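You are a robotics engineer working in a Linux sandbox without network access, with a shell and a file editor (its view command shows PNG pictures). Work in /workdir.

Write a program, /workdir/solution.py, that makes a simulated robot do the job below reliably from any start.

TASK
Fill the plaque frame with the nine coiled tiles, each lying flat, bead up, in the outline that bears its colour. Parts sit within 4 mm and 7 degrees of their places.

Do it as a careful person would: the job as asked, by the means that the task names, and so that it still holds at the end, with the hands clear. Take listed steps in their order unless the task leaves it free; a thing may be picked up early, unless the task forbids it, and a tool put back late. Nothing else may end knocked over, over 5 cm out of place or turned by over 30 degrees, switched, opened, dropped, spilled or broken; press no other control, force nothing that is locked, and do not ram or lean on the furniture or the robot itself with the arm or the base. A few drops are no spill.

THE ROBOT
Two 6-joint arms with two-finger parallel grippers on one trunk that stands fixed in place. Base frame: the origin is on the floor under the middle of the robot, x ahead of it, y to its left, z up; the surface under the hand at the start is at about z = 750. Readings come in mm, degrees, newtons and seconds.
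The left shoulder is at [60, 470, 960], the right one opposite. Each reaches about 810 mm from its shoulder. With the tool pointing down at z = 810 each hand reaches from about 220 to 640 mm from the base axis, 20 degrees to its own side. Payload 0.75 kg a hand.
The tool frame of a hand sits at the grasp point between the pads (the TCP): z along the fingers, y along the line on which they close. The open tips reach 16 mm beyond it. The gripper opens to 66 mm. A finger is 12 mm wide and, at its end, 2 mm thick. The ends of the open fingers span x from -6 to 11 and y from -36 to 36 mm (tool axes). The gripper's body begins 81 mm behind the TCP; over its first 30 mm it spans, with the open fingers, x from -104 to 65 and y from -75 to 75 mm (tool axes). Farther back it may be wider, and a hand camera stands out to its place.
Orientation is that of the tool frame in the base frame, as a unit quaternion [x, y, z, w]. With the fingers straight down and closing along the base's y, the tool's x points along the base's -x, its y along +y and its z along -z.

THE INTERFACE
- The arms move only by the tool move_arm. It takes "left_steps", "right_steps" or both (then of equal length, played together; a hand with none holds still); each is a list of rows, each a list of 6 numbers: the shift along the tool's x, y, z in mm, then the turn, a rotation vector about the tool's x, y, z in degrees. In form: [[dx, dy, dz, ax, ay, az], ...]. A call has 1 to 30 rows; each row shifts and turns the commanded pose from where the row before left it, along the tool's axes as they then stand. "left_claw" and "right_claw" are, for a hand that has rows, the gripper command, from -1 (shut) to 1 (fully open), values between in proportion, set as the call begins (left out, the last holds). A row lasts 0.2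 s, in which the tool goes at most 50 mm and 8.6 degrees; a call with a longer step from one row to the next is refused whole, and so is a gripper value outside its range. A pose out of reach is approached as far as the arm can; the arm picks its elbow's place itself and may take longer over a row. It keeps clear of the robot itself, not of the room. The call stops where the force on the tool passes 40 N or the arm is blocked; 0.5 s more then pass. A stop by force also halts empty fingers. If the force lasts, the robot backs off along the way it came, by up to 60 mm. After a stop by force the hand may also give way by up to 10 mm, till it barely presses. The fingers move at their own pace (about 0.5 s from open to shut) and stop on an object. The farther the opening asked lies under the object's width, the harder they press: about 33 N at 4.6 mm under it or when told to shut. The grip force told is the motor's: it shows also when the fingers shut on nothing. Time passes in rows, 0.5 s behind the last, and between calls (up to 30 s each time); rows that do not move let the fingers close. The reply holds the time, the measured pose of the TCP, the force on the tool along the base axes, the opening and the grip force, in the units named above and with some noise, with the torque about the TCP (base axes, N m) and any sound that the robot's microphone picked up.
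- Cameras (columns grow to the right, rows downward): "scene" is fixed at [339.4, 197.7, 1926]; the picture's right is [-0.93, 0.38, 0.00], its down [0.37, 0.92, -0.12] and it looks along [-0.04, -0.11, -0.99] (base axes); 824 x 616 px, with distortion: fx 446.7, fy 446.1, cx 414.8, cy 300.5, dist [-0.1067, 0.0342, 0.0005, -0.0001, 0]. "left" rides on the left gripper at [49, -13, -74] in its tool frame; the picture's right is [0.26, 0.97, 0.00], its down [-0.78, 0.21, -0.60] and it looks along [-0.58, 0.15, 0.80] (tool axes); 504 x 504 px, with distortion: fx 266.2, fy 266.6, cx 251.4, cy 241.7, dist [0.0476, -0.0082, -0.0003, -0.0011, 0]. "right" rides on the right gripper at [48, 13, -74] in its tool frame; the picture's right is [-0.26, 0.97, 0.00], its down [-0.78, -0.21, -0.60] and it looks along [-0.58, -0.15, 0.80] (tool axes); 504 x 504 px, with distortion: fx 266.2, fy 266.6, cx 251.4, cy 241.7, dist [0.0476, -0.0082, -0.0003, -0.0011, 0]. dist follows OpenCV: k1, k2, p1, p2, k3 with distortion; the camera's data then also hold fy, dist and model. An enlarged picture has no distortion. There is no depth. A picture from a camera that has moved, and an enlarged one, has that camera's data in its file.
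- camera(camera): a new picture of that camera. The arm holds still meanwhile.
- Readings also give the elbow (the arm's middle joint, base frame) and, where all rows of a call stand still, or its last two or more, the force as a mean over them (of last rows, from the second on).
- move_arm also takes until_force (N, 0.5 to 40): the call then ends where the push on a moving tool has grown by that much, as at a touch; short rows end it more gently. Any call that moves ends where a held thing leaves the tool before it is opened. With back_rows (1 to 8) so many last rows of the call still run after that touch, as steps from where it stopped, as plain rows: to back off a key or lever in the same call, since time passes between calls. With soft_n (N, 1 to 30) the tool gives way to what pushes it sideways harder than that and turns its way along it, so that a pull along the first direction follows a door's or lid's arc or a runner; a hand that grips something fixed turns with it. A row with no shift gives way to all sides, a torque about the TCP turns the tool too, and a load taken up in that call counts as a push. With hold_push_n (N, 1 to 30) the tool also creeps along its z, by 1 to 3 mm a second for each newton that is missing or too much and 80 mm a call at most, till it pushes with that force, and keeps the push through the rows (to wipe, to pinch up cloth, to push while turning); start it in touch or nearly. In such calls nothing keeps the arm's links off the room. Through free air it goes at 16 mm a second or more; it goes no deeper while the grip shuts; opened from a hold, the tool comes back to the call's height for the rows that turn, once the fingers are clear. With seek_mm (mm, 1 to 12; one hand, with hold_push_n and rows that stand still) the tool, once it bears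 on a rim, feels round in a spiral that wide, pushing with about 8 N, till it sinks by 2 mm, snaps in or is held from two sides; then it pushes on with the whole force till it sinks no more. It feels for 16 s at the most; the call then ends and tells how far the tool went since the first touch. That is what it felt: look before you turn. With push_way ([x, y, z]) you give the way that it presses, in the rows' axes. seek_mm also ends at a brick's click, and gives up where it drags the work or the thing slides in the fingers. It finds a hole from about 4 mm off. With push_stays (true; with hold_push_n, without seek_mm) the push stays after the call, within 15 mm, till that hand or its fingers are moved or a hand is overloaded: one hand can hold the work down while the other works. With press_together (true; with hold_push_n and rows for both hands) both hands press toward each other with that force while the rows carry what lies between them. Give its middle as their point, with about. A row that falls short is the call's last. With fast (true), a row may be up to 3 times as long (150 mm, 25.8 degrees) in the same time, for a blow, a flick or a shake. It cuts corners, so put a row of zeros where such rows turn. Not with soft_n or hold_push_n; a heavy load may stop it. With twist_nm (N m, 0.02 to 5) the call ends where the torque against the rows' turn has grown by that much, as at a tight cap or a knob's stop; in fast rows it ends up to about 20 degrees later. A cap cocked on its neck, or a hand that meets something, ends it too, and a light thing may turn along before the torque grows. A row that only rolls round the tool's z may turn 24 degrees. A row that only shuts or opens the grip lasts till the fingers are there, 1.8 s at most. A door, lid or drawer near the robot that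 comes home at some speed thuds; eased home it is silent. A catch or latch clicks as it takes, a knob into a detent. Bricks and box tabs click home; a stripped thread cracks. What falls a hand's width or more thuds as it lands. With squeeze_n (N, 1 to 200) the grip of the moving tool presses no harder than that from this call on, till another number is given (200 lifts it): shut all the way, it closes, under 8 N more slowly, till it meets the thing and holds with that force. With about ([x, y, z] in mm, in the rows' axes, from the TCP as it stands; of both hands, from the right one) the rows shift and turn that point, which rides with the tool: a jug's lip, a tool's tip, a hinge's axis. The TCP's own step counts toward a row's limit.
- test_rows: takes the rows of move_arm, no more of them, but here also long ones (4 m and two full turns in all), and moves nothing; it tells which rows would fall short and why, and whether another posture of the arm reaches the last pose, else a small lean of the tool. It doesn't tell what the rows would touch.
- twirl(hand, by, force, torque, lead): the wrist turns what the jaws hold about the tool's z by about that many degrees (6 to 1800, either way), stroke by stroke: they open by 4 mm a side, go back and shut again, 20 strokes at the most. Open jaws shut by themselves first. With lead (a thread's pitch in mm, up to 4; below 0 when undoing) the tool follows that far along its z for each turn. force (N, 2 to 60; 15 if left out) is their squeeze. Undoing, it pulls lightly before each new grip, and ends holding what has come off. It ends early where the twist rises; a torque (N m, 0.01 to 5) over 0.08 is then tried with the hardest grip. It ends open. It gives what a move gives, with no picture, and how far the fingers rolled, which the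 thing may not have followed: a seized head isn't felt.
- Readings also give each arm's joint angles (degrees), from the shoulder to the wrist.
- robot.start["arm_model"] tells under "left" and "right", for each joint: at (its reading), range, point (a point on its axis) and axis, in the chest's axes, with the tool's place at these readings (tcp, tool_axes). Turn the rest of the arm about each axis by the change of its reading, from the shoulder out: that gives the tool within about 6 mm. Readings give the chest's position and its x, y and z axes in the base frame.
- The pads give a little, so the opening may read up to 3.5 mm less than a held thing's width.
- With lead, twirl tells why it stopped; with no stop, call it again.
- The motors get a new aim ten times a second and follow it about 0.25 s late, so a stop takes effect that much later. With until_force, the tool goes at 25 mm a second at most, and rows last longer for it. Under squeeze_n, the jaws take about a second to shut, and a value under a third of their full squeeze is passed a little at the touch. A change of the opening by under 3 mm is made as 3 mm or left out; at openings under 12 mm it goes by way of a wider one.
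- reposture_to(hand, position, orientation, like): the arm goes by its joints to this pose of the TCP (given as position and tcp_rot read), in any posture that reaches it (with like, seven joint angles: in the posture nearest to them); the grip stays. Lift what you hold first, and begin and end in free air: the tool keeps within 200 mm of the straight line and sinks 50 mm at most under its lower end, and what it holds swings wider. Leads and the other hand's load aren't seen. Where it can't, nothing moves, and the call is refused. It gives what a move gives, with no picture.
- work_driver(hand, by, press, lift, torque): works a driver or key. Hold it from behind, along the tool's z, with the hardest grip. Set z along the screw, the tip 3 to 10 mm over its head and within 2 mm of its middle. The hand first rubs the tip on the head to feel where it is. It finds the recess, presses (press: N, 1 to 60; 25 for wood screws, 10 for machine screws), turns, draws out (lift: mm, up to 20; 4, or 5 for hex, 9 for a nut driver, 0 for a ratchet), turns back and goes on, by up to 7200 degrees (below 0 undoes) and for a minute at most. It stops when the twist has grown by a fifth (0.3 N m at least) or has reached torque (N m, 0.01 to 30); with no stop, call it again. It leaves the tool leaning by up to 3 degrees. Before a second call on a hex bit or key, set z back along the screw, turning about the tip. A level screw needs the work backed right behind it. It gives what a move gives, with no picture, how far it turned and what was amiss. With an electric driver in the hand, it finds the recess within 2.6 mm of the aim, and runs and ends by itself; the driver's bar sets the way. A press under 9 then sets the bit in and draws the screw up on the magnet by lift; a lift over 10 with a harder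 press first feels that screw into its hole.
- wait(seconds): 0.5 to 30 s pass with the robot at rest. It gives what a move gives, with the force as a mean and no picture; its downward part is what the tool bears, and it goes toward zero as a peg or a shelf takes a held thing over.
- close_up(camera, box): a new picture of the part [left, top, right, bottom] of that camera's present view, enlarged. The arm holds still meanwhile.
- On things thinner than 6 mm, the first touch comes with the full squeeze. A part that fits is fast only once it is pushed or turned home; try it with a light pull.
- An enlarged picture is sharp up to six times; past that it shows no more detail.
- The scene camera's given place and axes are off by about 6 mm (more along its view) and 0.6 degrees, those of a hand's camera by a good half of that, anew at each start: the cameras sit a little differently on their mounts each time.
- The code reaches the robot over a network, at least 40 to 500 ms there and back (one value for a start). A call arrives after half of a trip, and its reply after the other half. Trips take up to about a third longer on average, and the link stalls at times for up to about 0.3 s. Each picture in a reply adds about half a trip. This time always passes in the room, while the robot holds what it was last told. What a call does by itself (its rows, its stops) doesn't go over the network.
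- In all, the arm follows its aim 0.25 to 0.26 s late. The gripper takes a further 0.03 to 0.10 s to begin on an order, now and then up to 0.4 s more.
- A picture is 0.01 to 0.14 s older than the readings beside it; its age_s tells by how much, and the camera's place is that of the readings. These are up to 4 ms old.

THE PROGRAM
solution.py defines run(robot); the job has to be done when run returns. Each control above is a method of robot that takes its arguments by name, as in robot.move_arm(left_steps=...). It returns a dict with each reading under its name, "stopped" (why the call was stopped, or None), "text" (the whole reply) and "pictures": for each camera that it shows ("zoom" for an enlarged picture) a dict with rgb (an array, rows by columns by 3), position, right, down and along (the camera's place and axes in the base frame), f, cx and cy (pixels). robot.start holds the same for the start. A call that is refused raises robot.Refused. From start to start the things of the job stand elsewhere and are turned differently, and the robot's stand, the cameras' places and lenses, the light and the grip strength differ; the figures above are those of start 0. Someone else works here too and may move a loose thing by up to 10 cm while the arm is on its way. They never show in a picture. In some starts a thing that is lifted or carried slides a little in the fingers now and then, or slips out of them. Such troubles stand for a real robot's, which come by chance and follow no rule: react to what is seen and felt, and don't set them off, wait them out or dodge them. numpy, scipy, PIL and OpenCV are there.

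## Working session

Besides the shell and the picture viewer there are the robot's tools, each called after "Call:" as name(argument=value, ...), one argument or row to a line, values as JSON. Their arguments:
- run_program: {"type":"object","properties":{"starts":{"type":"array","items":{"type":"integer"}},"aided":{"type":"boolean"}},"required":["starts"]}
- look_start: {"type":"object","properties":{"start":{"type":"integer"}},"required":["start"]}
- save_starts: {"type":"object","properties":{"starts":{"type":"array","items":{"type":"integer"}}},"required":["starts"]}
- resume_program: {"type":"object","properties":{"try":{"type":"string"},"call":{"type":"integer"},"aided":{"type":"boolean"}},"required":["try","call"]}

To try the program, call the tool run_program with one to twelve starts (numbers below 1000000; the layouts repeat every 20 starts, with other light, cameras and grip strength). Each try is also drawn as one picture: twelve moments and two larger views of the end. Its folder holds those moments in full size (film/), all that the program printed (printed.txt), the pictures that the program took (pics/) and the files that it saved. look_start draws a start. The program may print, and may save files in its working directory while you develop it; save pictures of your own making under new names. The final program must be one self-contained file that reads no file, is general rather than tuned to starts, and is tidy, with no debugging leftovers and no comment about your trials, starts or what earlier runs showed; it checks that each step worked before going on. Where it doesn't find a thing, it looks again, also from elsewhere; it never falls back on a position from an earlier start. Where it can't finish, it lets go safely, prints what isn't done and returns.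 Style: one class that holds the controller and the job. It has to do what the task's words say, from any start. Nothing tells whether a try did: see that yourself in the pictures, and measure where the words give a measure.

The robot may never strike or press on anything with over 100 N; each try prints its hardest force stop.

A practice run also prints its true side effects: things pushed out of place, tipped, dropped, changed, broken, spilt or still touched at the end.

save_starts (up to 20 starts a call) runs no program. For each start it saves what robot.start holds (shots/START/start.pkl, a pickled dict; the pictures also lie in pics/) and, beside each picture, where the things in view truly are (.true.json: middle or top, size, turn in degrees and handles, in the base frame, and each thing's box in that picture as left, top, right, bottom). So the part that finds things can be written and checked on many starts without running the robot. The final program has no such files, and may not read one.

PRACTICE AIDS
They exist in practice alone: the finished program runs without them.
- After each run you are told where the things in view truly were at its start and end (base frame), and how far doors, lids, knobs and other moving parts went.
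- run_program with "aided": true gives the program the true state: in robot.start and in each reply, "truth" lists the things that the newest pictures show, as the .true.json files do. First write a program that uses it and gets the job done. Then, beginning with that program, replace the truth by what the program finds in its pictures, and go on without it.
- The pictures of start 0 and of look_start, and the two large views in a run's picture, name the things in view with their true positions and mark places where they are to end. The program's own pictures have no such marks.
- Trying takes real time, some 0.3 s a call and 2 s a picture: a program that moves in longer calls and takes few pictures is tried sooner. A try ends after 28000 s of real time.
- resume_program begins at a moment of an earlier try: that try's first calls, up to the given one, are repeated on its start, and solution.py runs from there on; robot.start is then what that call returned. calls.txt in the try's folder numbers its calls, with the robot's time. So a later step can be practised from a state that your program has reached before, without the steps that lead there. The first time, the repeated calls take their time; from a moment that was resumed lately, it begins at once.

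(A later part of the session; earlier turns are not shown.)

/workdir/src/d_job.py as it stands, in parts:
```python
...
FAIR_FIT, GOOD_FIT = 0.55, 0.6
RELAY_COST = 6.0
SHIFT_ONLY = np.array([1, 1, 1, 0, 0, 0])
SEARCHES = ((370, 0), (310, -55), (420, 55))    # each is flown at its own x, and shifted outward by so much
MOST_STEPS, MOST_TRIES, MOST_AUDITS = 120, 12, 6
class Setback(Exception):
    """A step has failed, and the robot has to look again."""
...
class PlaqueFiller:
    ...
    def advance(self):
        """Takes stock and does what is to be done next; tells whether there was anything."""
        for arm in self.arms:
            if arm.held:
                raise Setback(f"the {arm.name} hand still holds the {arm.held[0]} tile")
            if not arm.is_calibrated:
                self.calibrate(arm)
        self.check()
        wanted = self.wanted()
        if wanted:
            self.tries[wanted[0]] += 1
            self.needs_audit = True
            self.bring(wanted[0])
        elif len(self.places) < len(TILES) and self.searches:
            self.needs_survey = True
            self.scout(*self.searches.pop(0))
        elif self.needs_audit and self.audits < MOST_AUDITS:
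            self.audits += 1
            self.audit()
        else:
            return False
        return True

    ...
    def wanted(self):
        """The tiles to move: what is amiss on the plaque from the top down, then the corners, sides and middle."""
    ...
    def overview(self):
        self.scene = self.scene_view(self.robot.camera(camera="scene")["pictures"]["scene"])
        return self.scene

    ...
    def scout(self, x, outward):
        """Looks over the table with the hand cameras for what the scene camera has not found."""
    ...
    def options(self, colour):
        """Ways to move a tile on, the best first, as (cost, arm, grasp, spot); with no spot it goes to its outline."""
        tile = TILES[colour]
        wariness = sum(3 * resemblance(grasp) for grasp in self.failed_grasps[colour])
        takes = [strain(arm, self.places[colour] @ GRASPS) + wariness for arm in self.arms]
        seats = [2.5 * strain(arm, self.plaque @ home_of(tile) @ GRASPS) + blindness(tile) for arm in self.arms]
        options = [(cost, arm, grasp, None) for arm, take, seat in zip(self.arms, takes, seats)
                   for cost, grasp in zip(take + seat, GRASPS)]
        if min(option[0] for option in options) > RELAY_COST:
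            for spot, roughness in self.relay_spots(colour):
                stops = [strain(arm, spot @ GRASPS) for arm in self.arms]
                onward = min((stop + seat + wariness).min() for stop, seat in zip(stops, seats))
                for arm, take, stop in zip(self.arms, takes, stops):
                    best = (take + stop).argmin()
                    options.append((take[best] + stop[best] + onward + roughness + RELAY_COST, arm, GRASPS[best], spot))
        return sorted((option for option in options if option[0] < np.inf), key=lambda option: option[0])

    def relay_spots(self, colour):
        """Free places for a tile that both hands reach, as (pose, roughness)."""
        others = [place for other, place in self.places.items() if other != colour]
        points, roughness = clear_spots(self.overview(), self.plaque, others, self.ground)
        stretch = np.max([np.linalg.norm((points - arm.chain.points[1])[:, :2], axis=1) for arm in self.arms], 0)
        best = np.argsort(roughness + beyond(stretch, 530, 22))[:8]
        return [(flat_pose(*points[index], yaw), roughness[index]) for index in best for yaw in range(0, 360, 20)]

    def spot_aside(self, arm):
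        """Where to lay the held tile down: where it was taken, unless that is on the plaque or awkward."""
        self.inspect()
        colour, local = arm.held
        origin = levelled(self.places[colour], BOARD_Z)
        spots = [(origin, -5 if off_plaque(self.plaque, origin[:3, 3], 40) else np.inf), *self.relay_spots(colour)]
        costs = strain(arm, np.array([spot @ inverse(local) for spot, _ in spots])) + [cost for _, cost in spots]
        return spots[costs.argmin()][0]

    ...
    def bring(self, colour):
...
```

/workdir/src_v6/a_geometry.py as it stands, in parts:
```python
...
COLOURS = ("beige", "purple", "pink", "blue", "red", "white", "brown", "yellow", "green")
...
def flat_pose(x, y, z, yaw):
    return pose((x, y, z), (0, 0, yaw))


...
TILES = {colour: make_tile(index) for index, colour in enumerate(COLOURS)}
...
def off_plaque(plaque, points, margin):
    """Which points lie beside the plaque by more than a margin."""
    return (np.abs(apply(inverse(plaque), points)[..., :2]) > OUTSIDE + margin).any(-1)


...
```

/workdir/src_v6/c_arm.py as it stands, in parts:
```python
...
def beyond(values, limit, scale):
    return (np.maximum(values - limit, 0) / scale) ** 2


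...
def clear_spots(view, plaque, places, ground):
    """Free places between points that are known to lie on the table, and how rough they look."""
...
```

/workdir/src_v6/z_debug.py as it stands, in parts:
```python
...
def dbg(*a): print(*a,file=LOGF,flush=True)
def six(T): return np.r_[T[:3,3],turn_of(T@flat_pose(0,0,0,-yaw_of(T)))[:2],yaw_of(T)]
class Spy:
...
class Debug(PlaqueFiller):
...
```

```bash
cd /workdir && awk '/^#662 PLAN/,/^#728 PLAN/' runs/029_start1/debug.txt | cut -c1-230 | sed 's/  */ /g' | head -120
```

```text
#662 PLAN blue left take [443, 146, 785, 0, 0, 130] put [445, 145, 785, 0, 0, 131] tilt 0
 true [435.0, 151.0, 771.0] -90.0 0 [758.0, 783.0]
 #665 fit_tile blue score 0.86 sup 122 [442. 143.86 757.61 -0.39 0.76 -89.62] moved [-0.75 0.27 -0.38 -0.39 0.76 0.39]
 learn left miss [ 0.75 -0.27 0.38 0.39 -0.76 -0.39] -> [ 0.57 -0.21 0.33 0.4 -0.74 -0.37] E [ 0.6 0.2 -0.6 -1.3 -0.4 0.1 4.6 -9.2 -2.8 -0.1 -0.1 -0. ]
 near 45 True [-0.37 -1.17 -1.61 0.27 -0.64 -0.49]
 steer 30 [ 0.52 0.32 -0.71 0.34 0.1 -0.04]
 steer 17 [ 1.15 1.3 1.07 0.32 -0.05 -0.08]
 true [435.0, 151.0, 771.0] -90.0 0 [758.0, 783.0]
 #668 fit_tile blue score 0.84 sup 118 [441.99 144.01 757.98 0.05 0.45 -89.78] moved [-0.19 0.21 0.31 0.44 -0.29 -0.14]
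 steer 8 [-0.23 0.46 -0.08 -0.15 0.25 0.03]
 steer 0 [ 0.96 0.19 0.5 -0.32 0.26 0.02]
 grip 0 10.2 [-0.2 0.1 -0.7 -0. 0. -0. ]
 seat blue [-0.34 0.07 -0.21] room 0.87
 true [448.0, 153.0, 814.0] -90.0 0 [801.0, 826.0]
 #674 held blue score 0.82 sup 60 bead [1.17 0.58 9.64] turned [-0.01 -0. 0.19] 0.3
 search_plaque 0.29 [ 0. 0. 0. 0. 0. -0.]
 #674 plaque score 0.86 sup 339 [444.29 81.51 758.28 -0.03 -0.26 -89.58] moved [-0.33 0.25 0.28 -0.03 -0.26 0.08]
 learn left miss [ 0.33 -0.25 -0.28 0.03 0.26 -0.08] -> [ 0.33 -0.2 -0.12 0.01 0.18 -0.08] E [ 0.6 0.2 -0.6 -1.2 -0.4 0.1 4.8 -9.3 -2.8 -0.2 -0.1 -0. ]
 near 35 True [ 0.4 1.38 0.65 -0.02 0.19 -0.22]
 steer 22 [ 1.54 0.6 0.11 0.04 0.12 -0.26]
 steer 11 [ 0.05 -0.41 0.57 0.02 0.13 -0.46]
 true [440.0, 149.0, 790.0] -90.0 0 [777.0, 803.0]
 #677 held blue score 0.83 sup 60 bead [1.25 0.59 9.39] turned [-0.01 -0. -0.06] 0.3
 #677 plaque score 0.83 sup 313 [444.07 81.43 758.02 0.07 -0.2 -89.63] moved [-0.22 -0.03 -0.11 0.08 -0.01 -0.05]
 steer 6 [-0.23 0.82 -1.07 0.09 0.15 -0.36]
 steer 1.5 [-0.52 -0.92 0.41 0.08 0.16 -0.38]
 touch [ 1.42 -0.46 4.93 -0.33 -0.24 -0.39] [0.8, 0.1, 7.9]
 true [437.0, 147.0, 776.0] -90.0 2 [763.0, 790.0]
 #682 held blue score 0.84 sup 60 bead [1.47 0.61 8.91] turned [-0.01 -0. 1.03] 0.3
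 DOWN blue [ 3. 1.2 -1.5] z [6.4 6.6 6.7 6.5] room -2.20
 slide [-4.99 -1.16] got [-4.73 -2.95 -2.84] 4 [-1.3, -1.1, 2.2]
 grip 38.0 38.4 [ 4.95 4.17 -0.35 0.25 -0.57 -0.01]
 true [435.0, 153.0, 771.0] -91.0 0 [758.0, 783.0]
 #689 fit_tile blue score 0.83 sup 123 [442.94 145.63 757.83 -0.62 1.58 -90.6 ] moved [-0.98 1.77 -1.76 -0.68 1.77 0.5 ]
 FLAT 1.9 -0.3
 CONF [-2.7 -1. -0.3 -1.8 -0.7 -1. ]
 search_plaque 0.81 [-0.01 2.4 0. 0. 0. -0. ]
 #691 plaque score 0.92 sup 112 [444.34 83.51 758.12 -0.14 -0.06 -89.59] moved [-0.27 -0.14 0.12 -0.14 -0.06 0.07]
 #691 fit_tile beige score 0.82 sup 145 [491.67 142.94 757.99 0.01 0.01 -89.51] moved [-0.03 -0.07 -0.01 0.01 0.01 -0.04]
 #691 fit_tile pink score 0.82 sup 135 [492.34 19.04 757.99 0.01 0.01 -89.47] moved [-0.08 -0.01 -0.01 0.01 0.01 0. ]
 #691 fit_tile green score 0.86 sup 125 [399.04 21.54 758. 0. -0. -89.66] moved [ 0.02 -0.03 -0. 0. -0. 0.03]
 #691 fit_tile purple score 0.82 sup 126 [488.67 81.62 758. -0. 0.01 -90.58] moved [-0.06 -0.03 -0. -0. 0.01 -0.04]
 #691 fit_tile yellow score 0.89 sup 144 [396.92 82.46 758. -0. -0. -90.78] moved [ 0.01 -0.09 0. -0. -0. 0.01]
 #691 fit_tile white score 0.83 sup 146 [442.41 21.39 757.99 0.01 -0. -90.51] moved [ 0.04 -0.11 -0.01 0.01 -0. -0.08]
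 #691 fit_tile red score 0.59 sup 141 [447.42 80.34 757.99 0. 0.01 -88.88] moved [ 0.98 -3.71 -0.01 0. 0.01 1.35]
 #691 fit_tile blue score 0.84 sup 124 [443.41 145.64 757.99 0. -0. -90.92] moved [ 0.24 -2.08 -0.01 0. -0. -0.36]
 PLQ [-2.3 -0.3 0.1]
#691 LAID {'beige': [-0.2, 1.0, 0.1], 'pink': [1.2, 1.1, 0.1], 'green': [1.2, -0.1, -0.1], 'purple': [2.5, 0.4, -1.0], 'yellow': [-0.9, 0.3, -1.2], 'white': [0.5, -0.4, -0.9], 'red': [3.6, 1.1, 0.7], 'blue': [-0.7, -0.7, -1.3]} kn
 seat red [-0.13 0.2 -0.98] room 0.94
#692 PLAN red left take [445, 80, 785, 0, 0, -134] put [444, 84, 785, 0, 0, -134] tilt 0
 true [439.0, 91.0, 775.0] -90.0 7 [757.0, 793.0]
 #695 fit_tile red score 0.84 sup 129 [448.48 79.99 763.06 -6.51 1.86 -90.31] moved [ 1.06 -0.35 5.07 -6.54 1.77 -1.43]
 learn left miss [-1.06 0.35 -5.07 6.54 -1.77 1.43] -> [-0.75 0.13 -4.65 6.46 -1.81 1.35] E [ 0.6 0.2 -0.6 -1.2 -0.4 0.1 4.6 -9.3 -2.7 -0.1 -0.1 -0. ]
 near 45 False [-2.39 -5.62 -6.12 6.56 -1.73 1.65]
 true [439.0, 91.0, 775.0] -90.0 7 [757.0, 793.0]
 #697 fit_tile red score 0.84 sup 124 [447.91 80.24 762.41 -6.55 2.36 -90.36] moved [-0.27 0.04 -0.23 -0.11 0.45 -0.15]
 learn left miss [-0.48 0.09 -4.42 6.58 -2.27 1.48] -> [-0.3 -0.08 -3.96 6.51 -2.29 1.4 ] E [ 0.6 0.3 -0.5 -1.3 -0.4 0.2 4.6 -9.4 -2.5 -0.1 -0.1 -0. ]
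 near 45 True [ -2.98 2.04 -11.58 1.03 0.35 0.19]
 steer 30 [ 0.47 0.04 0.44 0.22 0.11 -0.15]
 steer 17 [ 0.09 -0.28 3.26 0.07 -0.23 -0.29]
 true [439.0, 91.0, 775.0] -90.0 7 [757.0, 793.0]
 #700 fit_tile red score 0.84 sup 116 [447.81 80.39 762.26 -5.84 2.26 -90.42] moved [ 0.09 -0.02 0.31 0.63 -0.13 -0.15]
 steer 8 [ 3.38 1.27 8.7 -1.26 -0.76 -0. ]
 steer 0 [-0.07 -1.24 0.88 -1.28 -0.74 0.05]
 grip 0 10.2 [-0.5 0.69 -2.2 0.11 -0.01 -0.24]
 seat red [-0.13 0.2 -0.98] room 0.94
 true [452.0, 90.0, 827.0] -90.0 1 [814.0, 841.0]
 #706 held red score 0.78 sup 74 bead [2.82 0.66 9.68] turned [-0.01 0.01 -0.19] 0.3
 search_plaque 0.43 [ 1.21 -1.19 0. 0. 0. -0. ]
 #706 plaque score 0.66 sup 546 [444.25 82.47 756.64 0.03 -0.36 -89.37] moved [-0.09 -1.04 -1.36 0.03 -0.36 0.23]
 learn left miss [ 0.09 1.04 1.36 -0.03 0.36 -0.23] -> [ 0.16 0.68 0.68 -0.04 0.26 -0.19] E [ 0.6 0.2 -0.6 -1.2 -0.3 0.2 4.8 -9.2 -2.5 -0.1 -0.2 -0. ]
 near 35 False [ 6.98 -0.79 15.42 -0.87 -0.39 -0.31]
 true [446.0, 98.0, 809.0] -90.0 0 [796.0, 822.0]
 #708 held red score 0.80 sup 74 bead [2.83 0.63 9.54] turned [-0.01 0. -0.02] 0.3
 search_plaque 0.41 [ 2.41 -1.18 0.01 -0.01 -0. 2. ]
 #708 plaque score 0.62 sup 553 [444.49 82.66 757.23 -0.01 -0.31 -89.41] moved [ 0.31 -0.17 -0.09 -0.04 -0.06 -0.01]
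 near 35 True [-4.1 1.08 -3.15 0.29 0.24 0.11]
 steer 22 [-3.66 -2. -1.21 0.62 0.58 0.09]
 steer 11 [-0.77 0.73 0.47 0.73 0.59 0.07]
 true [441.0, 94.0, 788.0] -90.0 0 [776.0, 801.0]
 #711 held red score 0.84 sup 74 bead [2.77 0.64 9.65] turned [-0.01 -0. 0.06] 0.3
 #711 plaque score 0.55 sup 509 [444.59 82.49 757.46 -0.01 -0.3 -89.41] moved [ 0.1 -0.17 0.24 -0. 0.01 0. ]
#711 SETBACK <run_path>.Surprise: the plaque is not where it was
 search_plaque 0.84 [ 0.01 -1.2 0. 0. 0. -0. ]
 #715 plaque score 0.93 sup 112 [444.44 82.15 758.11 -0.13 -0.05 -89.61] moved [ 0.09 -0.16 0.11 -0.13 -0.05 -0.01]
 #715 fit_tile beige score 0.82 sup 145 [491.73 141.9 757.99 0.01 0.01 -89.46] moved [-0.05 0.32 -0.01 0.01 0.01 0.06]
 #715 fit_tile pink score 0.82 sup 135 [492.4 17.98 757.99 0.01 0.01 -89.5 ] moved [-0.03 0.3 -0.01 0.01 0.01 -0.02]
 #715 fit_tile green score 0.86 sup 125 [399.09 20.68 758. 0. -0. -89.74] moved [-0.04 0.49 -0. 0. -0. -0.07]
 #715 fit_tile purple score 0.84 sup 126 [489.42 81. 758. -0. 0.01 -89.63] moved [ 0.65 0.75 -0. -0. 0.01 0.97]
 #715 fit_tile yellow score 0.89 sup 144 [396.26 81.18 758. -0. -0. -90.33] moved [-0.76 0.07 0. -0. -0. 0.46]
 #715 fit_tile white score 0.84 sup 146 [442.35 19.63 757.99 0. -0. -90.2 ] moved [-0.14 -0.4 -0.01 0. -0. 0.32]
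 #715 fit_tile blue score 0.82 sup 125 [443.61 144. 757.99 0. -0. -90.78] moved [ 0.09 -0.29 -0.01 0. -0. 0.15]
 steer 20 [-0.76 -1.09 0.64 0. -0.17 -0.24]
 steer 9 [-0.23 1.18 -0.19 -0.01 -0.15 -0.04]
 feel 2 sank 1.4 force 3.4 -> 7.1
 grip 38.0 38.4 [ 0.29 -0.4 -0.1 -0.11 -0. -0. ]
 #726 fit_tile red score 0.88 sup 142 [450. 81.55 765.74 2.58 -9.63 -89.17] moved [-1.15 0.32 0.32 2.61 -9.62 -0.35]
 search_plaque 0.83 [ 0. 0. 0. 0. 0. -0.]
 #727 plaque score 0.93 sup 112 [444.41 82.11 758.1 -0.15 -0.04 -89.62] moved [-0.03 -0.04 0.1 -0.15 -0.04 -0.02]
 #727 fit_tile beige score 0.81 sup 145 [491.72 141.87 757.98 0.01 0.01 -89.49] moved [-0. 0.03 -0.02 0.01 0.01 -0.01]
 #727 fit_tile pink score 0.82 sup 135 [492.41 17.85 757.99 0.01 0.01 -89.53] moved [ 0.05 -0.07 -0.01 0.01 0.01 -0.01]
 #727 fit_tile green score 0.87 sup 125 [399.06 20.66 758. 0. -0. -89.72] moved [ 0.01 0.01 -0. 0. -0. 0.03]
 #727 fit_tile purple score 0.69 sup 126 [489.55 80.46 758. -0. 0.01 -89.73] moved [ 0.16 -0.48 -0. -0. 0.01 -0.09]
 #727 fit_tile yellow score 0.90 sup 144 [396.23 81.15 758. -0. -0. -90.34] moved [-0.01 0. 0. -0. -0. 0.01]
 #727 fit_tile white score 0.84 sup 146 [442.32 19.59 757.99 0. -0. -90.21] moved [ 0.01 0.01 -0.01 0. -0. 0.01]
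 #727 fit_tile blue score 0.83 sup 125 [443.58 143.99 757.99 0. -0. -90.88] moved [-0.03 0.04 -0.01 0. -0. -0.08]
 PLQ [ 0. -0. -0.]
#727 LAID {'beige': [-0.5, 1.0, 0.1], 'pink': [1.0, 1.1, 0.1], 'green': [0.7, -0.1, -0.1], 'purple': [2.2, 1.2, -0.1], 'yellow': [-1.0, -0.5, -0.7], 'white': [0.9, -0.5, -0.6], 'blue': [-0.4, -0.7, -1.3]} known 9
 seat red [ 0.08 0.34 -0.25] room 1.49
#728 PLAN red left take [446, 84, 792, -5, -10, 135] put [446, 86, 784, -8, 0, 135] tilt 10
```

```bash
cd /workdir && awk '/^#760 PLAN/,/^#886 PLAN/' runs/029_start1/debug.txt | grep -v "true\|search_plaque\|fit_tile" | cut -c1-260 | sed 's/  */ /g' | head -150
```

```text
#760 PLAN blue left take [444, 146, 785, 0, 0, 129] put [444, 146, 785, 0, 0, 131] tilt 0
 learn left miss [ 1.33 -1.25 0.03 0.26 -1.13 -0.34] -> [ 0.9 -0.92 -0.02 0.27 -1.1 -0.3 ] E [ 0.4 0.4 -0.5 -0.7 -0.8 -0.3 4.4 -8.4 -0.3 -0. -0.4 0. ]
 near 45 True [ 2.71 -4.43 -3.83 0.18 -1.28 -0.56]
 steer 30 [-0.16 -1.71 0.6 -0.14 -0.3 -0.09]
 steer 17 [ 0.31 1.42 -0.53 -0.22 -0.21 0.05]
 steer 8 [-0.78 1.65 0.43 -0.21 0.03 -0.35]
 steer 0 [-0.51 -1.18 0.81 -0.3 0.12 -0.36]
 grip 0 10.2 [-0.2 0.1 -0.5 -0. 0. 0.16]
 seat blue [0.25 0.14 0.06] room 1.47
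 #771 held blue score 0.84 sup 59 bead [ 0.75 0.48 10.3 ] turned [ 0. 0. -2.74] 0.3
 #771 plaque score 0.86 sup 353 [444. 82.31 758.99 -0.26 -0.1 -89.43] moved [-0.46 0.22 0.99 -0.26 -0.1 0.18]
 learn left miss [ 0.46 -0.22 -0.99 0.26 0.1 -0.18] -> [ 0.34 -0.22 -0.38 0.11 0.05 -0.12] E [ 0.5 0.4 -0.5 -0.8 -0.7 -0.3 4.9 -8.5 -0.5 -0. -0.5 0. ]
 near 35 True [-0.93 0.17 3.06 0.24 0.21 2.41]
 steer 22 [ 0.63 0.8 -1.36 -0.01 -0.03 0.6 ]
 steer 11 [ 0.71 -0.84 0.82 -0.11 -0.11 0.26]
 #774 held blue score 0.84 sup 59 bead [ 0.77 0.53 10.23] turned [-0.01 -0. -0.18] 0.3
 #774 plaque score 0.83 sup 315 [444.16 82.64 758.38 0.02 -0.12 -89.54] moved [ 0.04 0.33 0. 0.13 -0.07 -0.05]
 steer 6 [ 0.32 -0.28 0.25 -0.24 -0.03 0.48]
 steer 1.5 [-1.29 0.82 -0.26 -0.24 -0.02 0.46]
 #779 held blue score 0.84 sup 59 bead [ 0.8 0.45 10.11] turned [-0.01 -0. 0.02] 0.3
 #779 plaque score 0.86 sup 324 [443.99 82.52 758.38 -0.09 -0.15 -89.49] moved [-0.17 -0.12 -0. -0.11 -0.03 0.06]
 near 35 True [ 1.33 2.25 -3.26 0.08 -0.01 -0.12]
 steer 22 [-1.31 0.91 0.02 0.15 0.07 -0.06]
 steer 11 [-0.01 -1.44 1.1 0.05 -0. -0.08]
 #782 held blue score 0.85 sup 59 bead [ 0.81 0.51 10.06] turned [-0.01 -0. -0.18] 0.3
 #782 plaque score 0.84 sup 313 [444.07 82.83 758.19 0.04 -0.12 -89.55] moved [ 0.08 0.31 -0.19 0.14 0.02 -0.06]
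 steer 6 [-0.18 -0.64 -0.42 -0.09 -0.01 0.15]
 steer 1.5 [ 0.76 0.52 0.16 -0.09 -0.01 0.15]
 touch [ 1.51 1.68 3.67 -0.35 -0.24 0.3 ] [-0.1, 1.5, 8.0]
 #786 held blue score 0.83 sup 60 bead [1.3 0.61 9.34] turned [-0.02 0.01 2.48] 0.3
 DOWN blue [ 2.3 2.7 -2.1] z [5.3 5.5 5.6 5.4] room -2.58
 slide [-4.13 -2.66] got [-3.53 -3.94 -2.24] 4 [0.1, -1.3, 3.1]
 grip 38.0 38.4 [-1.57 2.81 -1.12 0.81 0.3 0.48]
 FLAT 1.6 0.0
 CONF [-0.7 -1.9 0. -1.1 -1.2 -1.4]
 #795 plaque score 0.92 sup 112 [443.81 82.98 758.12 -0.15 -0.05 -89.44] moved [-0.64 -0.31 0.12 -0.15 -0.05 0.17]
 PLQ [-0.9 -0.6 0.2]
#795 LAID {'beige': [-0.4, 1.0, 0.1], 'pink': [1.1, 1.0, 0.1], 'green': [0.7, -0.1, -0.1], 'purple': [2.3, 1.2, 0.0], 'yellow': [-1.0, -0.5, -0.7], 'white': [1.0, -0.7, -0.1], 'red': [2.6, 1.5, -0.2], 'blue': [-0.5, -1.1, -1.7]} known 9
 seat red [ 0.13 0.35 -0.11] room 1.41
#796 PLAN red left take [444, 78, 784, 5, -6, -94] put [443, 81, 784, 5, -6, -94] tilt 0
 learn left miss [-0.45 0.19 -0.75 -0.7 -0.34 0.16] -> [-0.24 0.18 -0.64 -0.66 -0.41 0.15] E [ 0.5 0.4 -0.6 -0.7 -0.7 -0.3 4.8 -8.2 -0.5 -0. -0.5 0. ]
 near 45 True [ 0.27 -1.65 1.37 -1.06 -0.27 0.55]
 steer 30 [-0.14 0.45 -1.38 0.19 0.1 -0.11]
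 steer 17 [ 0.09 0.59 1.21 0.11 -0.04 -0.14]
 steer 8 [-0.7 0.51 -0.43 0.16 0.44 0.11]
 steer 0 [-0.64 0.42 -0.06 0.25 0.48 0.22]
 grip 0 10.2 [-0.8 0.1 -1.71 0.09 0.03 0.26]
 seat red [ 0.13 0.35 -0.11] room 1.41
 #807 held red score 0.74 sup 59 bead [ 1.4 -0.05 9.99] turned [-0.02 0. 0.18] 0.3
 #807 held red score 0.74 sup 59 bead [1.41 0.02 9.95] turned [ 0.47 -0.03 0.12] 8
 #807 plaque score 0.82 sup 395 [443.66 82.95 757.71 -0.83 0.68 -89.56] moved [-0.14 -0.03 -0.29 -0.84 0.68 -0.12]
 learn left miss [ 0.14 0.03 0.29 0.84 -0.68 0.12] -> [-0.35 -0.39 -0.03 0.14 -0.11 0.04] E [ 0.6 0.5 -0.6 -1.2 -0.4 0. 4.5 -9.4 -0.4 -0.1 -0. -0. ]
 near 35 True [-1.72 -0.36 -0.67 1.03 -0.59 -0.28]
 steer 22 [-0.68 -0.68 0.61 0.22 -0.15 0.14]
 steer 11 [ 0.29 0.48 -0.84 0.17 -0.03 0.11]
 #810 held red score 0.77 sup 58 bead [ 1.48 -0.08 9.73] turned [-0.01 0. 0.07] 0.3
 #810 plaque score 0.79 sup 359 [444.16 83.36 758.02 -0.2 0.15 -89.55] moved [-0. -0.01 -0.01 -0.06 0.04 -0.08]
 steer 6 [-1.96 1.18 -1.59 0.3 0.08 0.11]
 steer 1.5 [-3.01 -0.08 -2.01 0.68 0.34 0.13]
 #815 held red score 0.72 sup 58 bead [ 1.49 -0.07 9.7 ] turned [-0.02 0. 0.15] 0.3
 #815 held red score 0.72 sup 58 bead [ 1.49 -0.01 9.71] turned [ 0.45 -0.04 0.12] 8
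 #815 plaque score 0.82 sup 394 [443.94 83.21 758.05 -0.14 0.16 -89.46] moved [-0.22 -0.16 0.03 0.06 0.01 0.09]
 near 35 True [ 1.03 -1.37 0.09 -0.15 -0.1 -0.21]
 steer 22 [-0.14 1.05 -0.24 -0.17 -0.1 -0.11]
 steer 11 [-1.26 0.18 -0.29 -0.11 0.07 -0.28]
 #818 held red score 0.77 sup 58 bead [ 1.52 -0.09 9.49] turned [-0.01 0. 0.1 ] 0.3
 #818 plaque score 0.79 sup 363 [444.17 83.29 758.05 -0.22 0.14 -89.54] moved [ 0.23 0.08 0. -0.08 -0.02 -0.08]
 steer 6 [-0.72 0.63 -0.69 -0.04 0.09 -0.17]
 steer 1.5 [-0.38 -1.07 -0.51 0.17 0.18 -0.31]
 touch [ 0.65 -2.05 0.46 -0.07 0.09 -0.09] [0.1, -1.0, 2.5]
 #822 held red score 0.79 sup 58 bead [ 1.49 -0.13 9.4 ] turned [-0.01 0. 0.11] 0.3
 DOWN red [ 1.9 0.4 -0.2] z [1.5 1.5 1.4 1.3] room 0.50
 slide [-1.95 -0.44] got [-1.97 -0.45 -0.77] 2 [0.7, 0.4, 0.8]
 grip 38.0 38.4 [-0.18 1.29 -0.6 -0.01 -0. 0.1 ]
 FLAT 0.5 0.4
 CONF [ 0. 0.3 0.4 0.1 0.5 -0.8]
 #829 plaque score 0.93 sup 112 [443.81 82.99 758.13 -0.14 -0.05 -89.44] moved [ 0.01 0.01 0.13 -0.14 -0.05 -0. ]
 PLQ [-0. 0. -0.]
#829 LAID {'beige': [-0.4, 1.0, 0.1], 'pink': [1.1, 1.1, -0.0], 'green': [0.7, -0.1, -0.1], 'purple': [1.7, 0.6, -2.0], 'yellow': [-1.0, -0.4, -0.7], 'white': [1.0, -0.7, -0.1], 'blue': [-0.5, -1.1, -1.8], 'red': [-0.2, 0.3, -0.9]} known 9
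 seat brown [-0.66 -0.84 -0.42] room -0.18
#830 PLAN blue left take [442, 147, 785, 0, 0, 129] put [443, 147, 785, 0, 0, 131] tilt 0
 learn left miss [ 0.94 -0.41 0.07 0.29 -0.89 -0.36] -> [ 0.65 -0.3 0.02 0.3 -0.85 -0.33] E [ 0.6 0.5 -0.7 -1.2 -0.4 0. 4.7 -9.1 -0.4 -0. -0.1 0. ]
 near 45 True [ 0.56 2.02 0.16 0.39 -1.21 -0.3 ]
 steer 30 [-0.48 -1.25 -0.68 0.07 0.1 -0.25]
 steer 17 [ 0.41 0.68 2.07 0.06 0.27 -0.19]
 steer 8 [-0.85 -0.82 -0.96 -0.2 0.62 -0.15]
 steer 0 [ 0.05 1.33 0.13 -0.21 0.46 -0.09]
 grip 0 10.2 [-0.3 -0.01 -0.8 -0.08 -0.08 -0. ]
 seat blue [-0.23 -0.05 -0.14] room 0.99
 #841 held blue score 0.84 sup 63 bead [2.64 0.52 9.32] turned [-0.02 -0. 0.31] 0.3
 #841 plaque score 0.86 sup 345 [443.19 82.87 758.62 -0.14 -0.11 -89.33] moved [-0.62 -0.12 0.62 -0.14 -0.11 0.11]
 learn left miss [ 0.62 0.12 -0.62 0.14 0.11 -0.11] -> [ 0.47 -0.03 -0.27 0.06 0.07 -0.09] E [ 0.7 0.5 -0.7 -1.2 -0.4 0.1 5. -8.9 -0.5 -0.1 -0.1 0. ]
 near 35 True [-1.91 -0.76 1.49 -0.05 0.27 -0.49]
 steer 22 [ 0.2 -0.91 0.55 0.17 0.03 -0.12]
 steer 11 [-0.09 0.18 0.31 0.15 0.05 -0.07]
 #844 held blue score 0.85 sup 62 bead [2.68 0.56 9.17] turned [-0.01 -0. -0.08] 0.3
 #844 plaque score 0.83 sup 311 [443.37 83.37 757.92 0.09 -0.12 -89.44] moved [ 0.02 0.34 -0.35 0.15 -0.04 -0.1 ]
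 steer 6 [-0.15 0.31 0.53 -0.01 0.1 0.09]
 steer 1.5 [-0.12 -0.06 -0.19 0.06 0.02 0.16]
 touch [ 0.91 1.77 2.7 -0.11 -0.13 0.14] [-2.3, 3.3, 10.4]
 #848 held blue score 0.80 sup 62 bead [3.4 0.63 8.02] turned [-0.03 -0.02 4.38] 0.3
 DOWN blue [ 1.6 2.4 -4.2] z [4.6 4.6 4.7 4.7] room -3.41
 slide [-3.04 -2.37] got [-1.52 -4.82 -2.28] 4 [-1.7, -1.5, 4.0]
 grip 38.0 38.4 [-0.01 -0.62 -0.09 -0.16 -0.16 -0. ]
 FLAT 0.8 1.0
 CONF [ 2.4 -3.7 1. -0.8 -0.2 -4.9]
 #857 plaque score 0.94 sup 112 [443.21 84.02 758.12 -0.14 -0.04 -89.23] moved [-0.59 -0.17 0.12 -0.14 -0.04 0.21]
 PLQ [-1. -0.6 0.2]
#857 LAID {'beige': [-0.3, 1.0, 0.1], 'pink': [1.2, 1.0, 0.0], 'green': [0.8, -0.0, -0.1], 'purple': [1.8, 0.6, -2.0], 'yellow': [-0.9, -0.4, -0.7], 'white': [1.0, -0.7, -0.1], 'red': [0.8, 0.6, -1.1], 'blue': [0.2, -2.2, -5.3]} known 9
 seat blue [ 0.06 0.14 -0. ] room 1.31
#858 PLAN blue left take [441, 148, 785, 0, 0, 126] put [443, 148, 785, 0, 0, 131] tilt 0
 learn left miss [ 0.43 -0.66 0.61 -0.22 -0.88 -0.11] -> [ 0.31 -0.51 0.54 -0.21 -0.86 -0.1 ] E [ 0.7 0.5 -0.8 -1.2 -0.4 0.1 5.1 -8.9 -0.5 -0.1 -0.1 0. ]
 near 45 True [ 1.12 1.63 0.78 -0.18 -0.87 -0.42]
 steer 30 [-0.62 -1.3 0.88 -0.02 -0.23 0.18]
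 steer 17 [-0.59 -1.1 -0.51 0.07 0.18 0.15]
 steer 8 [-0.37 -0.12 -0.43 -0.05 0.32 0.18]
 steer 0 [ 0.98 -0.59 -0.37 0.01 0.24 0.08]
 grip 0 10.2 [-0.5 0.2 -1. -0. 0. -0. ]
 seat blue [ 0.06 0.14 -0. ] room 1.31
 #869 held blue score 0.82 sup 58 bead [0.66 0.55 9.01] turned [-0.01 0. 0.31] 0.3
 #869 plaque score 0.87 sup 353 [442.99 84.08 758.27 0.03 -0.15 -89.18] moved [-0.22 0.06 0.27 0.02 -0.15 0.05]
 learn left miss [ 0.22 -0.06 -0.27 -0.02 0.15 -0.05] -> [ 0.21 -0.06 -0.14 -0.02 0.1 -0.05] E [ 0.7 0.6 -0.8 -1.2 -0.4 0. 5.3 -8.9 -0.5 -0.1 -0.1 0. ]
 near 35 True [-1.6 -1.69 0.58 0.11 0.38 -0.4 ]
 steer 22 [-0.07 -0.68 0.07 0.08 -0.26 0.52]
 steer 11 [ 0.74 -0.77 -0.38 0.06 -0.26 0.49]
 #872 held blue score 0.83 sup 57 bead [0.71 0.56 8.77] turned [-0.01 -0. -0.12] 0.3
 #872 plaque score 0.84 sup 322 [442.98 83.84 757.83 0.09 -0.13 -89.26] moved [-0.02 -0.24 -0.3 0.07 -0.03 -0.08]
 steer 6 [ 0.35 0.35 -0.13 -0.02 -0.21 0.68]
 steer 1.5 [ 0.01 0.9 0.06 -0.1 -0.29 0.66]
 touch [ 1.15 0.84 4.46 -0.27 -0.61 0.65] [-0.7, 1.0, 8.9]
 #876 held blue score 0.84 sup 58 bead [1.04 0.56 7.98] turned [-0.01 0. 1.88] 0.3
 DOWN blue [ 2.1 2.5 -1.2] z [6.1 6.1 6.4 6.4] room -1.66
 slide [-4.08 -2.48] got [-3.06 -3.21 -4.43] 4 [-0.9, 0.6, 2.4]
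 grip 38.0 38.4 [-0.6 0.3 -1.21 0.08 0.08 -0. ]
 FLAT 1.0 1.0
 CONF [ 2. -2.1 1. -0.6 -0.8 -0.7]
 #885 plaque score 0.93 sup 112 [443.15 84.31 758.14 -0.15 -0.04 -89.19] moved [-0.06 0.29 0.14 -0.15 -0.04 0.03]
 PLQ [-0.3 -0.1 0. ]
#885 LAID {'beige': [-0.3, 1.0, 0.1], 'pink': [1.2, 1.1, 0.0], 'green': [0.8, -0.0, -0.0], 'purple': [2.2, 1.2, 0.2], 'yellow': [-0.9, -0.4, -0.7], 'white': [1.1, -0.7, 0.0], 'red': [5.4, 2.1, 2.1], 'blue': [-0.6, -1.4, -1.1]} known 9
 seat red [-0.09 0.27 -0.05] room 1.31
#886 PLAN red left take [445, 77, 784, 5, -6, -91] put [442, 82, 784, 5, -6, -94] tilt 0
```

```bash
cd /workdir && ls runs/029_start1 && awk '$1+0>=708 && $1+0<=730' runs/029_start1/calls.txt | cut -c1-200; grep -n "^#69[0-9] LAID" runs/029_start1/debug.txt | cut -c1-300
```

```text
calls.txt
debug.txt
film
film.png
pics
printed.txt
rec.pkl
solution.py
708 1017.5 s camera
709 1021.9 s move_arm
710 1022.7 s move_arm
711 1022.7 s camera
712 1028.0 s move_arm
713 1028.8 s reposture_to
714 1035.0 s move_arm
715 1035.1 s close_up
716 1038.8 s camera
717 1045.5 s move_arm
718 1046.3 s move_arm
719 1047.0 s move_arm
720 1047.8 s move_arm
721 1048.6 s move_arm
722 1050.4 s move_arm
723 1052.6 s move_arm
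724 1059.2 s move_arm
725 1060.2 s move_arm
726 1060.2 s close_up
727 1060.8 s close_up
728 1064.8 s test_rows
729 1069.1 s move_arm
730 1069.2 s camera
933:#691 LAID {'beige': [-0.2, 1.0, 0.1], 'pink': [1.2, 1.1, 0.1], 'green': [1.2, -0.1, -0.1], 'purple': [2.5, 0.4, -1.0], 'yellow': [-0.9, 0.3, -1.2], 'white': [0.5, -0.4, -0.9], 'red': [3.6, 1.1, 0.7], 'blue': [-0.7, -0.7, -1.3]} known 9
```

```bash
cd /workdir && python3 - <<'E'
p='src/d_job.py'; s=open(p).read()
old=s[s.index('        wanted = self.wanted()\n        if wanted:\n            self.tries'):s.index('        elif self.needs_audit and')]
new='''        wanted = self.wanted()
        if len(self.places) < len(TILES) and self.searches and set(wanted) <= {MIDDLE}:
            self.needs_survey = True
            self.scout(*self.searches.pop(0))
        elif wanted:
            self.tries[wanted[0]] += 1
            self.needs_audit = True
            self.bring(wanted[0])
'''
s=s.replace(old,new)
s=s.replace('''RELAY_COST = 6.0
''','''RELAY_COST = 6.0
MIDDLE = COLOURS[4]                   # this tile goes in last, since it takes up the others' room
''')
s=s.replace('''            for spot, roughness in self.relay_spots(colour):''','''            for spot, roughness in self.free_spots(colour, self.arms):''')
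old=s[s.index('    def relay_spots(self, colour):'):s.index('    def spot_aside(self, arm):')]
new='''    def free_spots(self, colour, arms):
        """Free places for a tile that all these arms reach, as (pose, roughness)."""
        others = [place for other, place in self.places.items() if other != colour]
        points, roughness = clear_spots(self.overview(), self.plaque, others, self.ground)
        reaches = np.array([np.linalg.norm((points - arm.chain.points[1])[:, :2], axis=1) for arm in arms])
        best = np.argsort(roughness + beyond(np.abs(reaches - 400).max(0), 130, 22))[:8]
        return [(flat_pose(*points[index], yaw), roughness[index]) for index in best for yaw in range(0, 360, 20)]

'''
s=s.replace(old,new)
s=s.replace('''        spots = [(origin, -5 if off_plaque(self.plaque, origin[:3, 3], 40) else np.inf), *self.relay_spots(colour)]
''','''        spots = [(origin, -5 if off_plaque(self.plaque, origin[:3, 3], 40) else np.inf)]
        spots += self.free_spots(colour, [arm])
''')
open(p,'w').write(s)
E
grep -n "relay_spots" src/*.py x_*.py
cat > x_aside.py <<'E'

class Aside(Debug):
    redo=(); fail=None
    def check(s):
        Debug.check(s)
        k=len(s.laid)
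        if k in (2,6,9) and k not in s.redo:
            s.redo+=(k,); c=list(s.laid)[-1]; s.fail=c; del s.laid[c]; dbg('!! REDO',c)
    def align(s,arm,aim):
        if s.fail==arm.held[0]:
            s.fail=None; raise Setback('forced')
        return Debug.align(s,arm,aim)
    def spot_aside(s,arm):
        r=Debug.spot_aside(s,arm); dbg('!! ASIDE',arm.name,six(r).round()); return r
def run(robot):
    global SPY
    SPY=Spy(robot); job=Aside(SPY); t=time.time()
    try: job.run()
    finally:
        dbg('time',time.time()-t); pickle.dump(REC,open('rec.pkl','wb'))
E
./build.sh x_aside.py; diff src_v6/d_job.py src/d_job.py
```

```text
1685 solution.py
11a12
> MIDDLE = COLOURS[4]                   # this tile goes in last, since it takes up the others' room
13c14,15
< MOST_STEPS, MOST_TRIES, MOST_SEARCHES, MOST_AUDITS = 120, 12, 3, 6
---
> SEARCHES = ((370, 0), (310, -55), (420, 55))    # each is flown at its own x, and shifted outward by so much
> MOST_STEPS, MOST_TRIES, MOST_AUDITS = 120, 12, 6
41c43
<         self.searches = self.audits = 0
---
>         self.searches, self.audits = list(SEARCHES), 0
69c71,74
<         if wanted:
---
>         if len(self.places) < len(TILES) and self.searches and set(wanted) <= {MIDDLE}:
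>             self.needs_survey = True
>             self.scout(*self.searches.pop(0))
>         elif wanted:
73,76d77
<         elif len(self.places) < len(TILES) and self.searches < MOST_SEARCHES:
<             self.searches += 1
<             self.needs_survey = True
<             self.scout()
322c323
<     def scout(self):
---
>     def scout(self, x, outward):
327c328
<             for y in (620, 450, 280, 110) if arm.side > 0 else (-400, -230, -60):
---
>             for y in np.array((620, 450, 280, 110) if arm.side > 0 else (-400, -230, -60)) + outward * arm.side:
329c330
<                     self.go(arm, flat_pose(290, y, 1000, 0) @ DOWN)
---
>                     self.go(arm, flat_pose(x, y, 1000, 0) @ DOWN)
332,333c333,334
<                 for x in (290, 450) if self.plaque is not None else ():
<                     self.find_tiles(flat_pose(x, y, BOARD_Z, 0), 135, arm)
---
>                 for ahead in (-40, 110) if self.plaque is not None else ():
>                     self.find_tiles(flat_pose(x + ahead, y, BOARD_Z, 0), 135, arm)
525c526
<             for spot, roughness in self.relay_spots(colour):
---
>             for spot, roughness in self.free_spots(colour, self.arms):
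533,534c534,535
<     def relay_spots(self, colour):
<         """Free places for a tile that both hands reach, as (pose, roughness)."""
---
>     def free_spots(self, colour, arms):
>         """Free places for a tile that all these arms reach, as (pose, roughness)."""
537,538c538,539
<         stretch = np.max([np.linalg.norm((points - arm.chain.points[1])[:, :2], axis=1) for arm in self.arms], 0)
<         best = np.argsort(roughness + beyond(stretch, 530, 22))[:8]
---
>         reaches = np.array([np.linalg.norm((points - arm.chain.points[1])[:, :2], axis=1) for arm in arms])
>         best = np.argsort(roughness + beyond(np.abs(reaches - 400).max(0), 130, 22))[:8]
546c547,548
<         spots = [(origin, -5 if off_plaque(self.plaque, origin[:3, 3], 40) else np.inf), *self.relay_spots(colour)]
---
>         spots = [(origin, -5 if off_plaque(self.plaque, origin[:3, 3], 40) else np.inf)]
>         spots += self.free_spots(colour, [arm])
```

Call:
run_program(
  starts=[1,6,14],
  aided=true,
)

```text
start 1: the program ran to its end; ended at 1132 s after 725 calls; force stops 0; side effects: none; picture: runs/030_start1/film.png
truly, at the start (base frame, mm): plaque frame middle [435.0, 90.0, 758.0], turned -90.0 degrees; coiled tile middle [495.0, 527.0, 770.0], turned -79.0 degrees; coiled tile middle [355.0, -361.0, 770.0], turned 129.0 degrees; coiled tile middle [471.0, 276.0, 770.0], turned -102.0 degrees; coiled tile middle [461.0, -88.0, 770.0], turned 167.0 degrees; coiled tile middle [373.0, 417.0, 770.0], turned 55.0 degrees; coiled tile middle [351.0, -243.0, 770.0], turned -88.0 degrees; coiled tile middle [334.0, 298.0, 770.0], turned 110.0 degrees; coiled tile middle [489.0, -234.0, 770.0], turned -7.0 degrees; coiled tile middle [500.0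, 447.0, 770.0], turned -178.0 degrees; tile board middle [417.0, -203.0, 754.0], turned -86.0 degrees; flat glue brush middle [595.0, 620.0, 755.0], turned -92.0 degrees; tile board middle [426.0, 382.0, 754.0], turned -92.0 degrees; flat paint brush middle [650.0, 630.0, 755.0], turned -86.0 degrees; fully wound handle middle [635.0, -305.0, 754.0], turned -22.0 degrees; bare cardboard vase middle [665.0, 470.0, 825.0], turned -90.0 degrees
truly, at the end (base frame, mm): plaque frame middle [436.0, 90.0, 758.0], turned -91.0 degrees; coiled tile middle [395.0, 150.0, 770.0], turned -91.0 degrees; coiled tile middle [392.0, 91.0, 770.0], turned -90.0 degrees; coiled tile middle [392.0, 30.0, 770.0], turned -91.0 degrees; coiled tile middle [434.0, 149.0, 770.0], turned -91.0 degrees; coiled tile middle [436.0, 88.0, 770.0], turned -90.0 degrees; coiled tile middle [432.0, 30.0, 770.0], turned -91.0 degrees; coiled tile middle [481.0, 146.0, 771.0], turned -91.0 degrees; coiled tile middle [480.0, 87.0, 771.0], turned -91.0 degrees; coiled tile middle [478.0, 30.0, 770.0], turned -91.0 degrees; lining cloth middle [-28.0, -1009.0, 766.0], its own corners [[-188.0, -1129.0, 766.0], [110.0, -1142.0, 767.0], [127.0, -898.0, 766.0], [-172.0, -886.0, 766.0]], 100% lying open
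truly, parts that move: loaded glue stick slides from -28 (shut) to 72 (open) mm: 0 at the start, 0 to 0 on the way, 0 at the end; glue gun trigger turns from 0 (shut) to 20 (open) degrees: -0 at the start, -0 to -0 on the way, -0 at the end; wire stand turns from 105 (shut) to 0 (open) degrees: 0 at the start, 0 to 0 on the way, 0 at the end
Setback: forced.
Setback: forced.
Setback: forced.
The purple tile does not lie flat.
All nine tiles lie in their outlines.

start 6: the program ran to its end; ended at 1035 s after 692 calls; force stops 0; side effects: none; picture: runs/030_start6/film.png
truly, at the start (base frame, mm): plaque frame middle [404.0, 165.0, 758.0], turned -85.0 degrees; coiled tile middle [431.0, 650.0, 770.0], turned -86.0 degrees; coiled tile middle [339.0, -258.0, 770.0], turned 96.0 degrees; coiled tile middle [531.0, 618.0, 769.0], turned -165.0 degrees; coiled tile middle [488.0, -76.0, 770.0], turned 20.0 degrees; coiled tile middle [355.0, 553.0, 770.0], turned 0.0 degrees; coiled tile middle [481.0, -263.0, 770.0], turned -71.0 degrees; coiled tile middle [413.0, 358.0, 770.0], turned 58.0 degrees; coiled tile middle [361.0, -77.0, 770.0], turned 53.0 degrees; coiled tile middle [484.0, 459.0, 770.0], turned -162.0 degrees; tile board middle [427.0, -130.0, 754.0], turned -90.0 degrees; black ribbon middle [567.0, 201.0, 751.0], its own corners [[547.0, 411.0, 751.0], [547.0, -2.0, 751.0], [617.0, -77.0, 751.0], [588.0, 502.0, 751.0]], 100% lying open; bare cardboard frame middle [635.0, 45.0, 752.0], turned -82.0 degrees; bare cardboard frame middle [630.0, 175.0, 752.0], turned -95.0 degrees
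truly, at the end (base frame, mm): plaque frame middle [409.0, 166.0, 758.0], turned -85.0 degrees; coiled tile middle [362.0, 221.0, 770.0], turned -85.0 degrees; coiled tile middle [365.0, 163.0, 770.0], turned -85.0 degrees; coiled tile middle [371.0, 103.0, 770.0], turned -85.0 degrees; coiled tile middle [404.0, 225.0, 770.0], turned -85.0 degrees; coiled tile middle [409.0, 165.0, 770.0], turned -86.0 degrees; coiled tile middle [414.0, 106.0, 770.0], turned -85.0 degrees; coiled tile middle [448.0, 226.0, 770.0], turned -85.0 degrees; coiled tile middle [453.0, 168.0, 770.0], turned -85.0 degrees; coiled tile middle [457.0, 111.0, 771.0], turned -85.0 degrees; lining cloth middle [-28.0, -909.0, 766.0], its own corners [[-189.0, -1029.0, 766.0], [110.0, -1042.0, 767.0], [126.0, -798.0, 766.0], [-172.0, -786.0, 766.0]], 100% lying open; bead jar middle [150.0, -1130.0, 813.0], turned -90.0 degrees
truly, parts that move: sewing desk top drawer slides from 0 (shut) to 340 (open) mm: 0 at the start, 0 to 0 on the way, 0 at the end; loaded glue stick slides from -28 (shut) to 72 (open) mm: 0 at the start, 0 to 0 on the way, 0 at the end; glue gun trigger turns from 0 (shut) to 20 (open) degrees: -0 at the start, -0 to -0 on the way, -0 at the end; wire stand turns from 105 (shut) to 0 (open) degrees: 0 at the start, 0 to 0 on the way, 0 at the end
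Setback: the pink tile does not lie flat.
Setback: forced.
Setback: forced.
Setback: forced.
All nine tiles lie in their outlines.

start 14: the program ran to its end; ended at 1103 s after 580 calls; force stops 0; side effects: none; picture: runs/030_start14/film.png
truly, at the start (base frame, mm): plaque frame middle [324.0, 136.0, 758.0], turned -84.0 degrees; coiled tile middle [382.0, 577.0, 770.0], turned 13.0 degrees; coiled tile middle [276.0, -301.0, 770.0], turned -122.0 degrees; coiled tile middle [397.0, 306.0, 770.0], turned -166.0 degrees; coiled tile middle [407.0, -59.0, 770.0], turned -4.0 degrees; coiled tile middle [262.0, 548.0, 770.0], turned 41.0 degrees; coiled tile middle [407.0, -320.0, 770.0], turned -116.0 degrees; coiled tile middle [248.0, 413.0, 770.0], turned 48.0 degrees; coiled tile middle [245.0, -127.0, 770.0], turned -135.0 degrees; coiled tile middle [378.0, 424.0, 770.0], turned 142.0 degrees; tile board middle [326.0, -172.0, 754.0], turned -87.0 degrees; fully wound handle middle [535.0, -255.0, 754.0], turned -22.0 degrees; black ribbon middle [467.0, 152.0, 751.0], its own corners [[447.0, 362.0, 751.0], [447.0, -52.0, 751.0], [517.0, -127.0, 751.0], [488.0, 452.0, 751.0]], 100% lying open; loose twine end middle [523.0, -440.0, 752.0]; bare cardboard frame middle [535.0, -5.0, 752.0], turned -82.0 degrees; bare cardboard frame middle [530.0, 125.0, 752.0], turned -95.0 degrees
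truly, at the end (base frame, mm): plaque frame middle [326.0, 135.0, 758.0], turned -85.0 degrees; coiled tile middle [280.0, 191.0, 770.0], turned -85.0 degrees; coiled tile middle [283.0, 133.0, 770.0], turned -85.0 degrees; coiled tile middle [288.0, 72.0, 770.0], turned -85.0 degrees; coiled tile middle [321.0, 195.0, 770.0], turned -85.0 degrees; coiled tile middle [327.0, 134.0, 771.0], turned -85.0 degrees; coiled tile middle [331.0, 76.0, 770.0], turned -85.0 degrees; coiled tile middle [365.0, 196.0, 770.0], turned -85.0 degrees; coiled tile middle [371.0, 137.0, 770.0], turned -85.0 degrees; coiled tile middle [374.0, 80.0, 770.0], turned -85.0 degrees; lining cloth middle [-128.0, -959.0, 766.0], its own corners [[-288.0, -1079.0, 766.0], [10.0, -1092.0, 767.0], [27.0, -848.0, 766.0], [-272.0, -836.0, 766.0]], 100% lying open
truly, parts that move: loaded glue stick slides from -28 (shut) to 72 (open) mm: 0 at the start, 0 to 0 on the way, 0 at the end; glue gun trigger turns from 0 (shut) to 20 (open) degrees: -0 at the start, -0 to -0 on the way, -0 at the end; wire stand turns from 105 (shut) to 0 (open) degrees: 0 at the start, 0 to 0 on the way, 0 at the end
Setback: forced.
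Setback: forced.
Setback: forced.
All nine tiles lie in their outlines.
```

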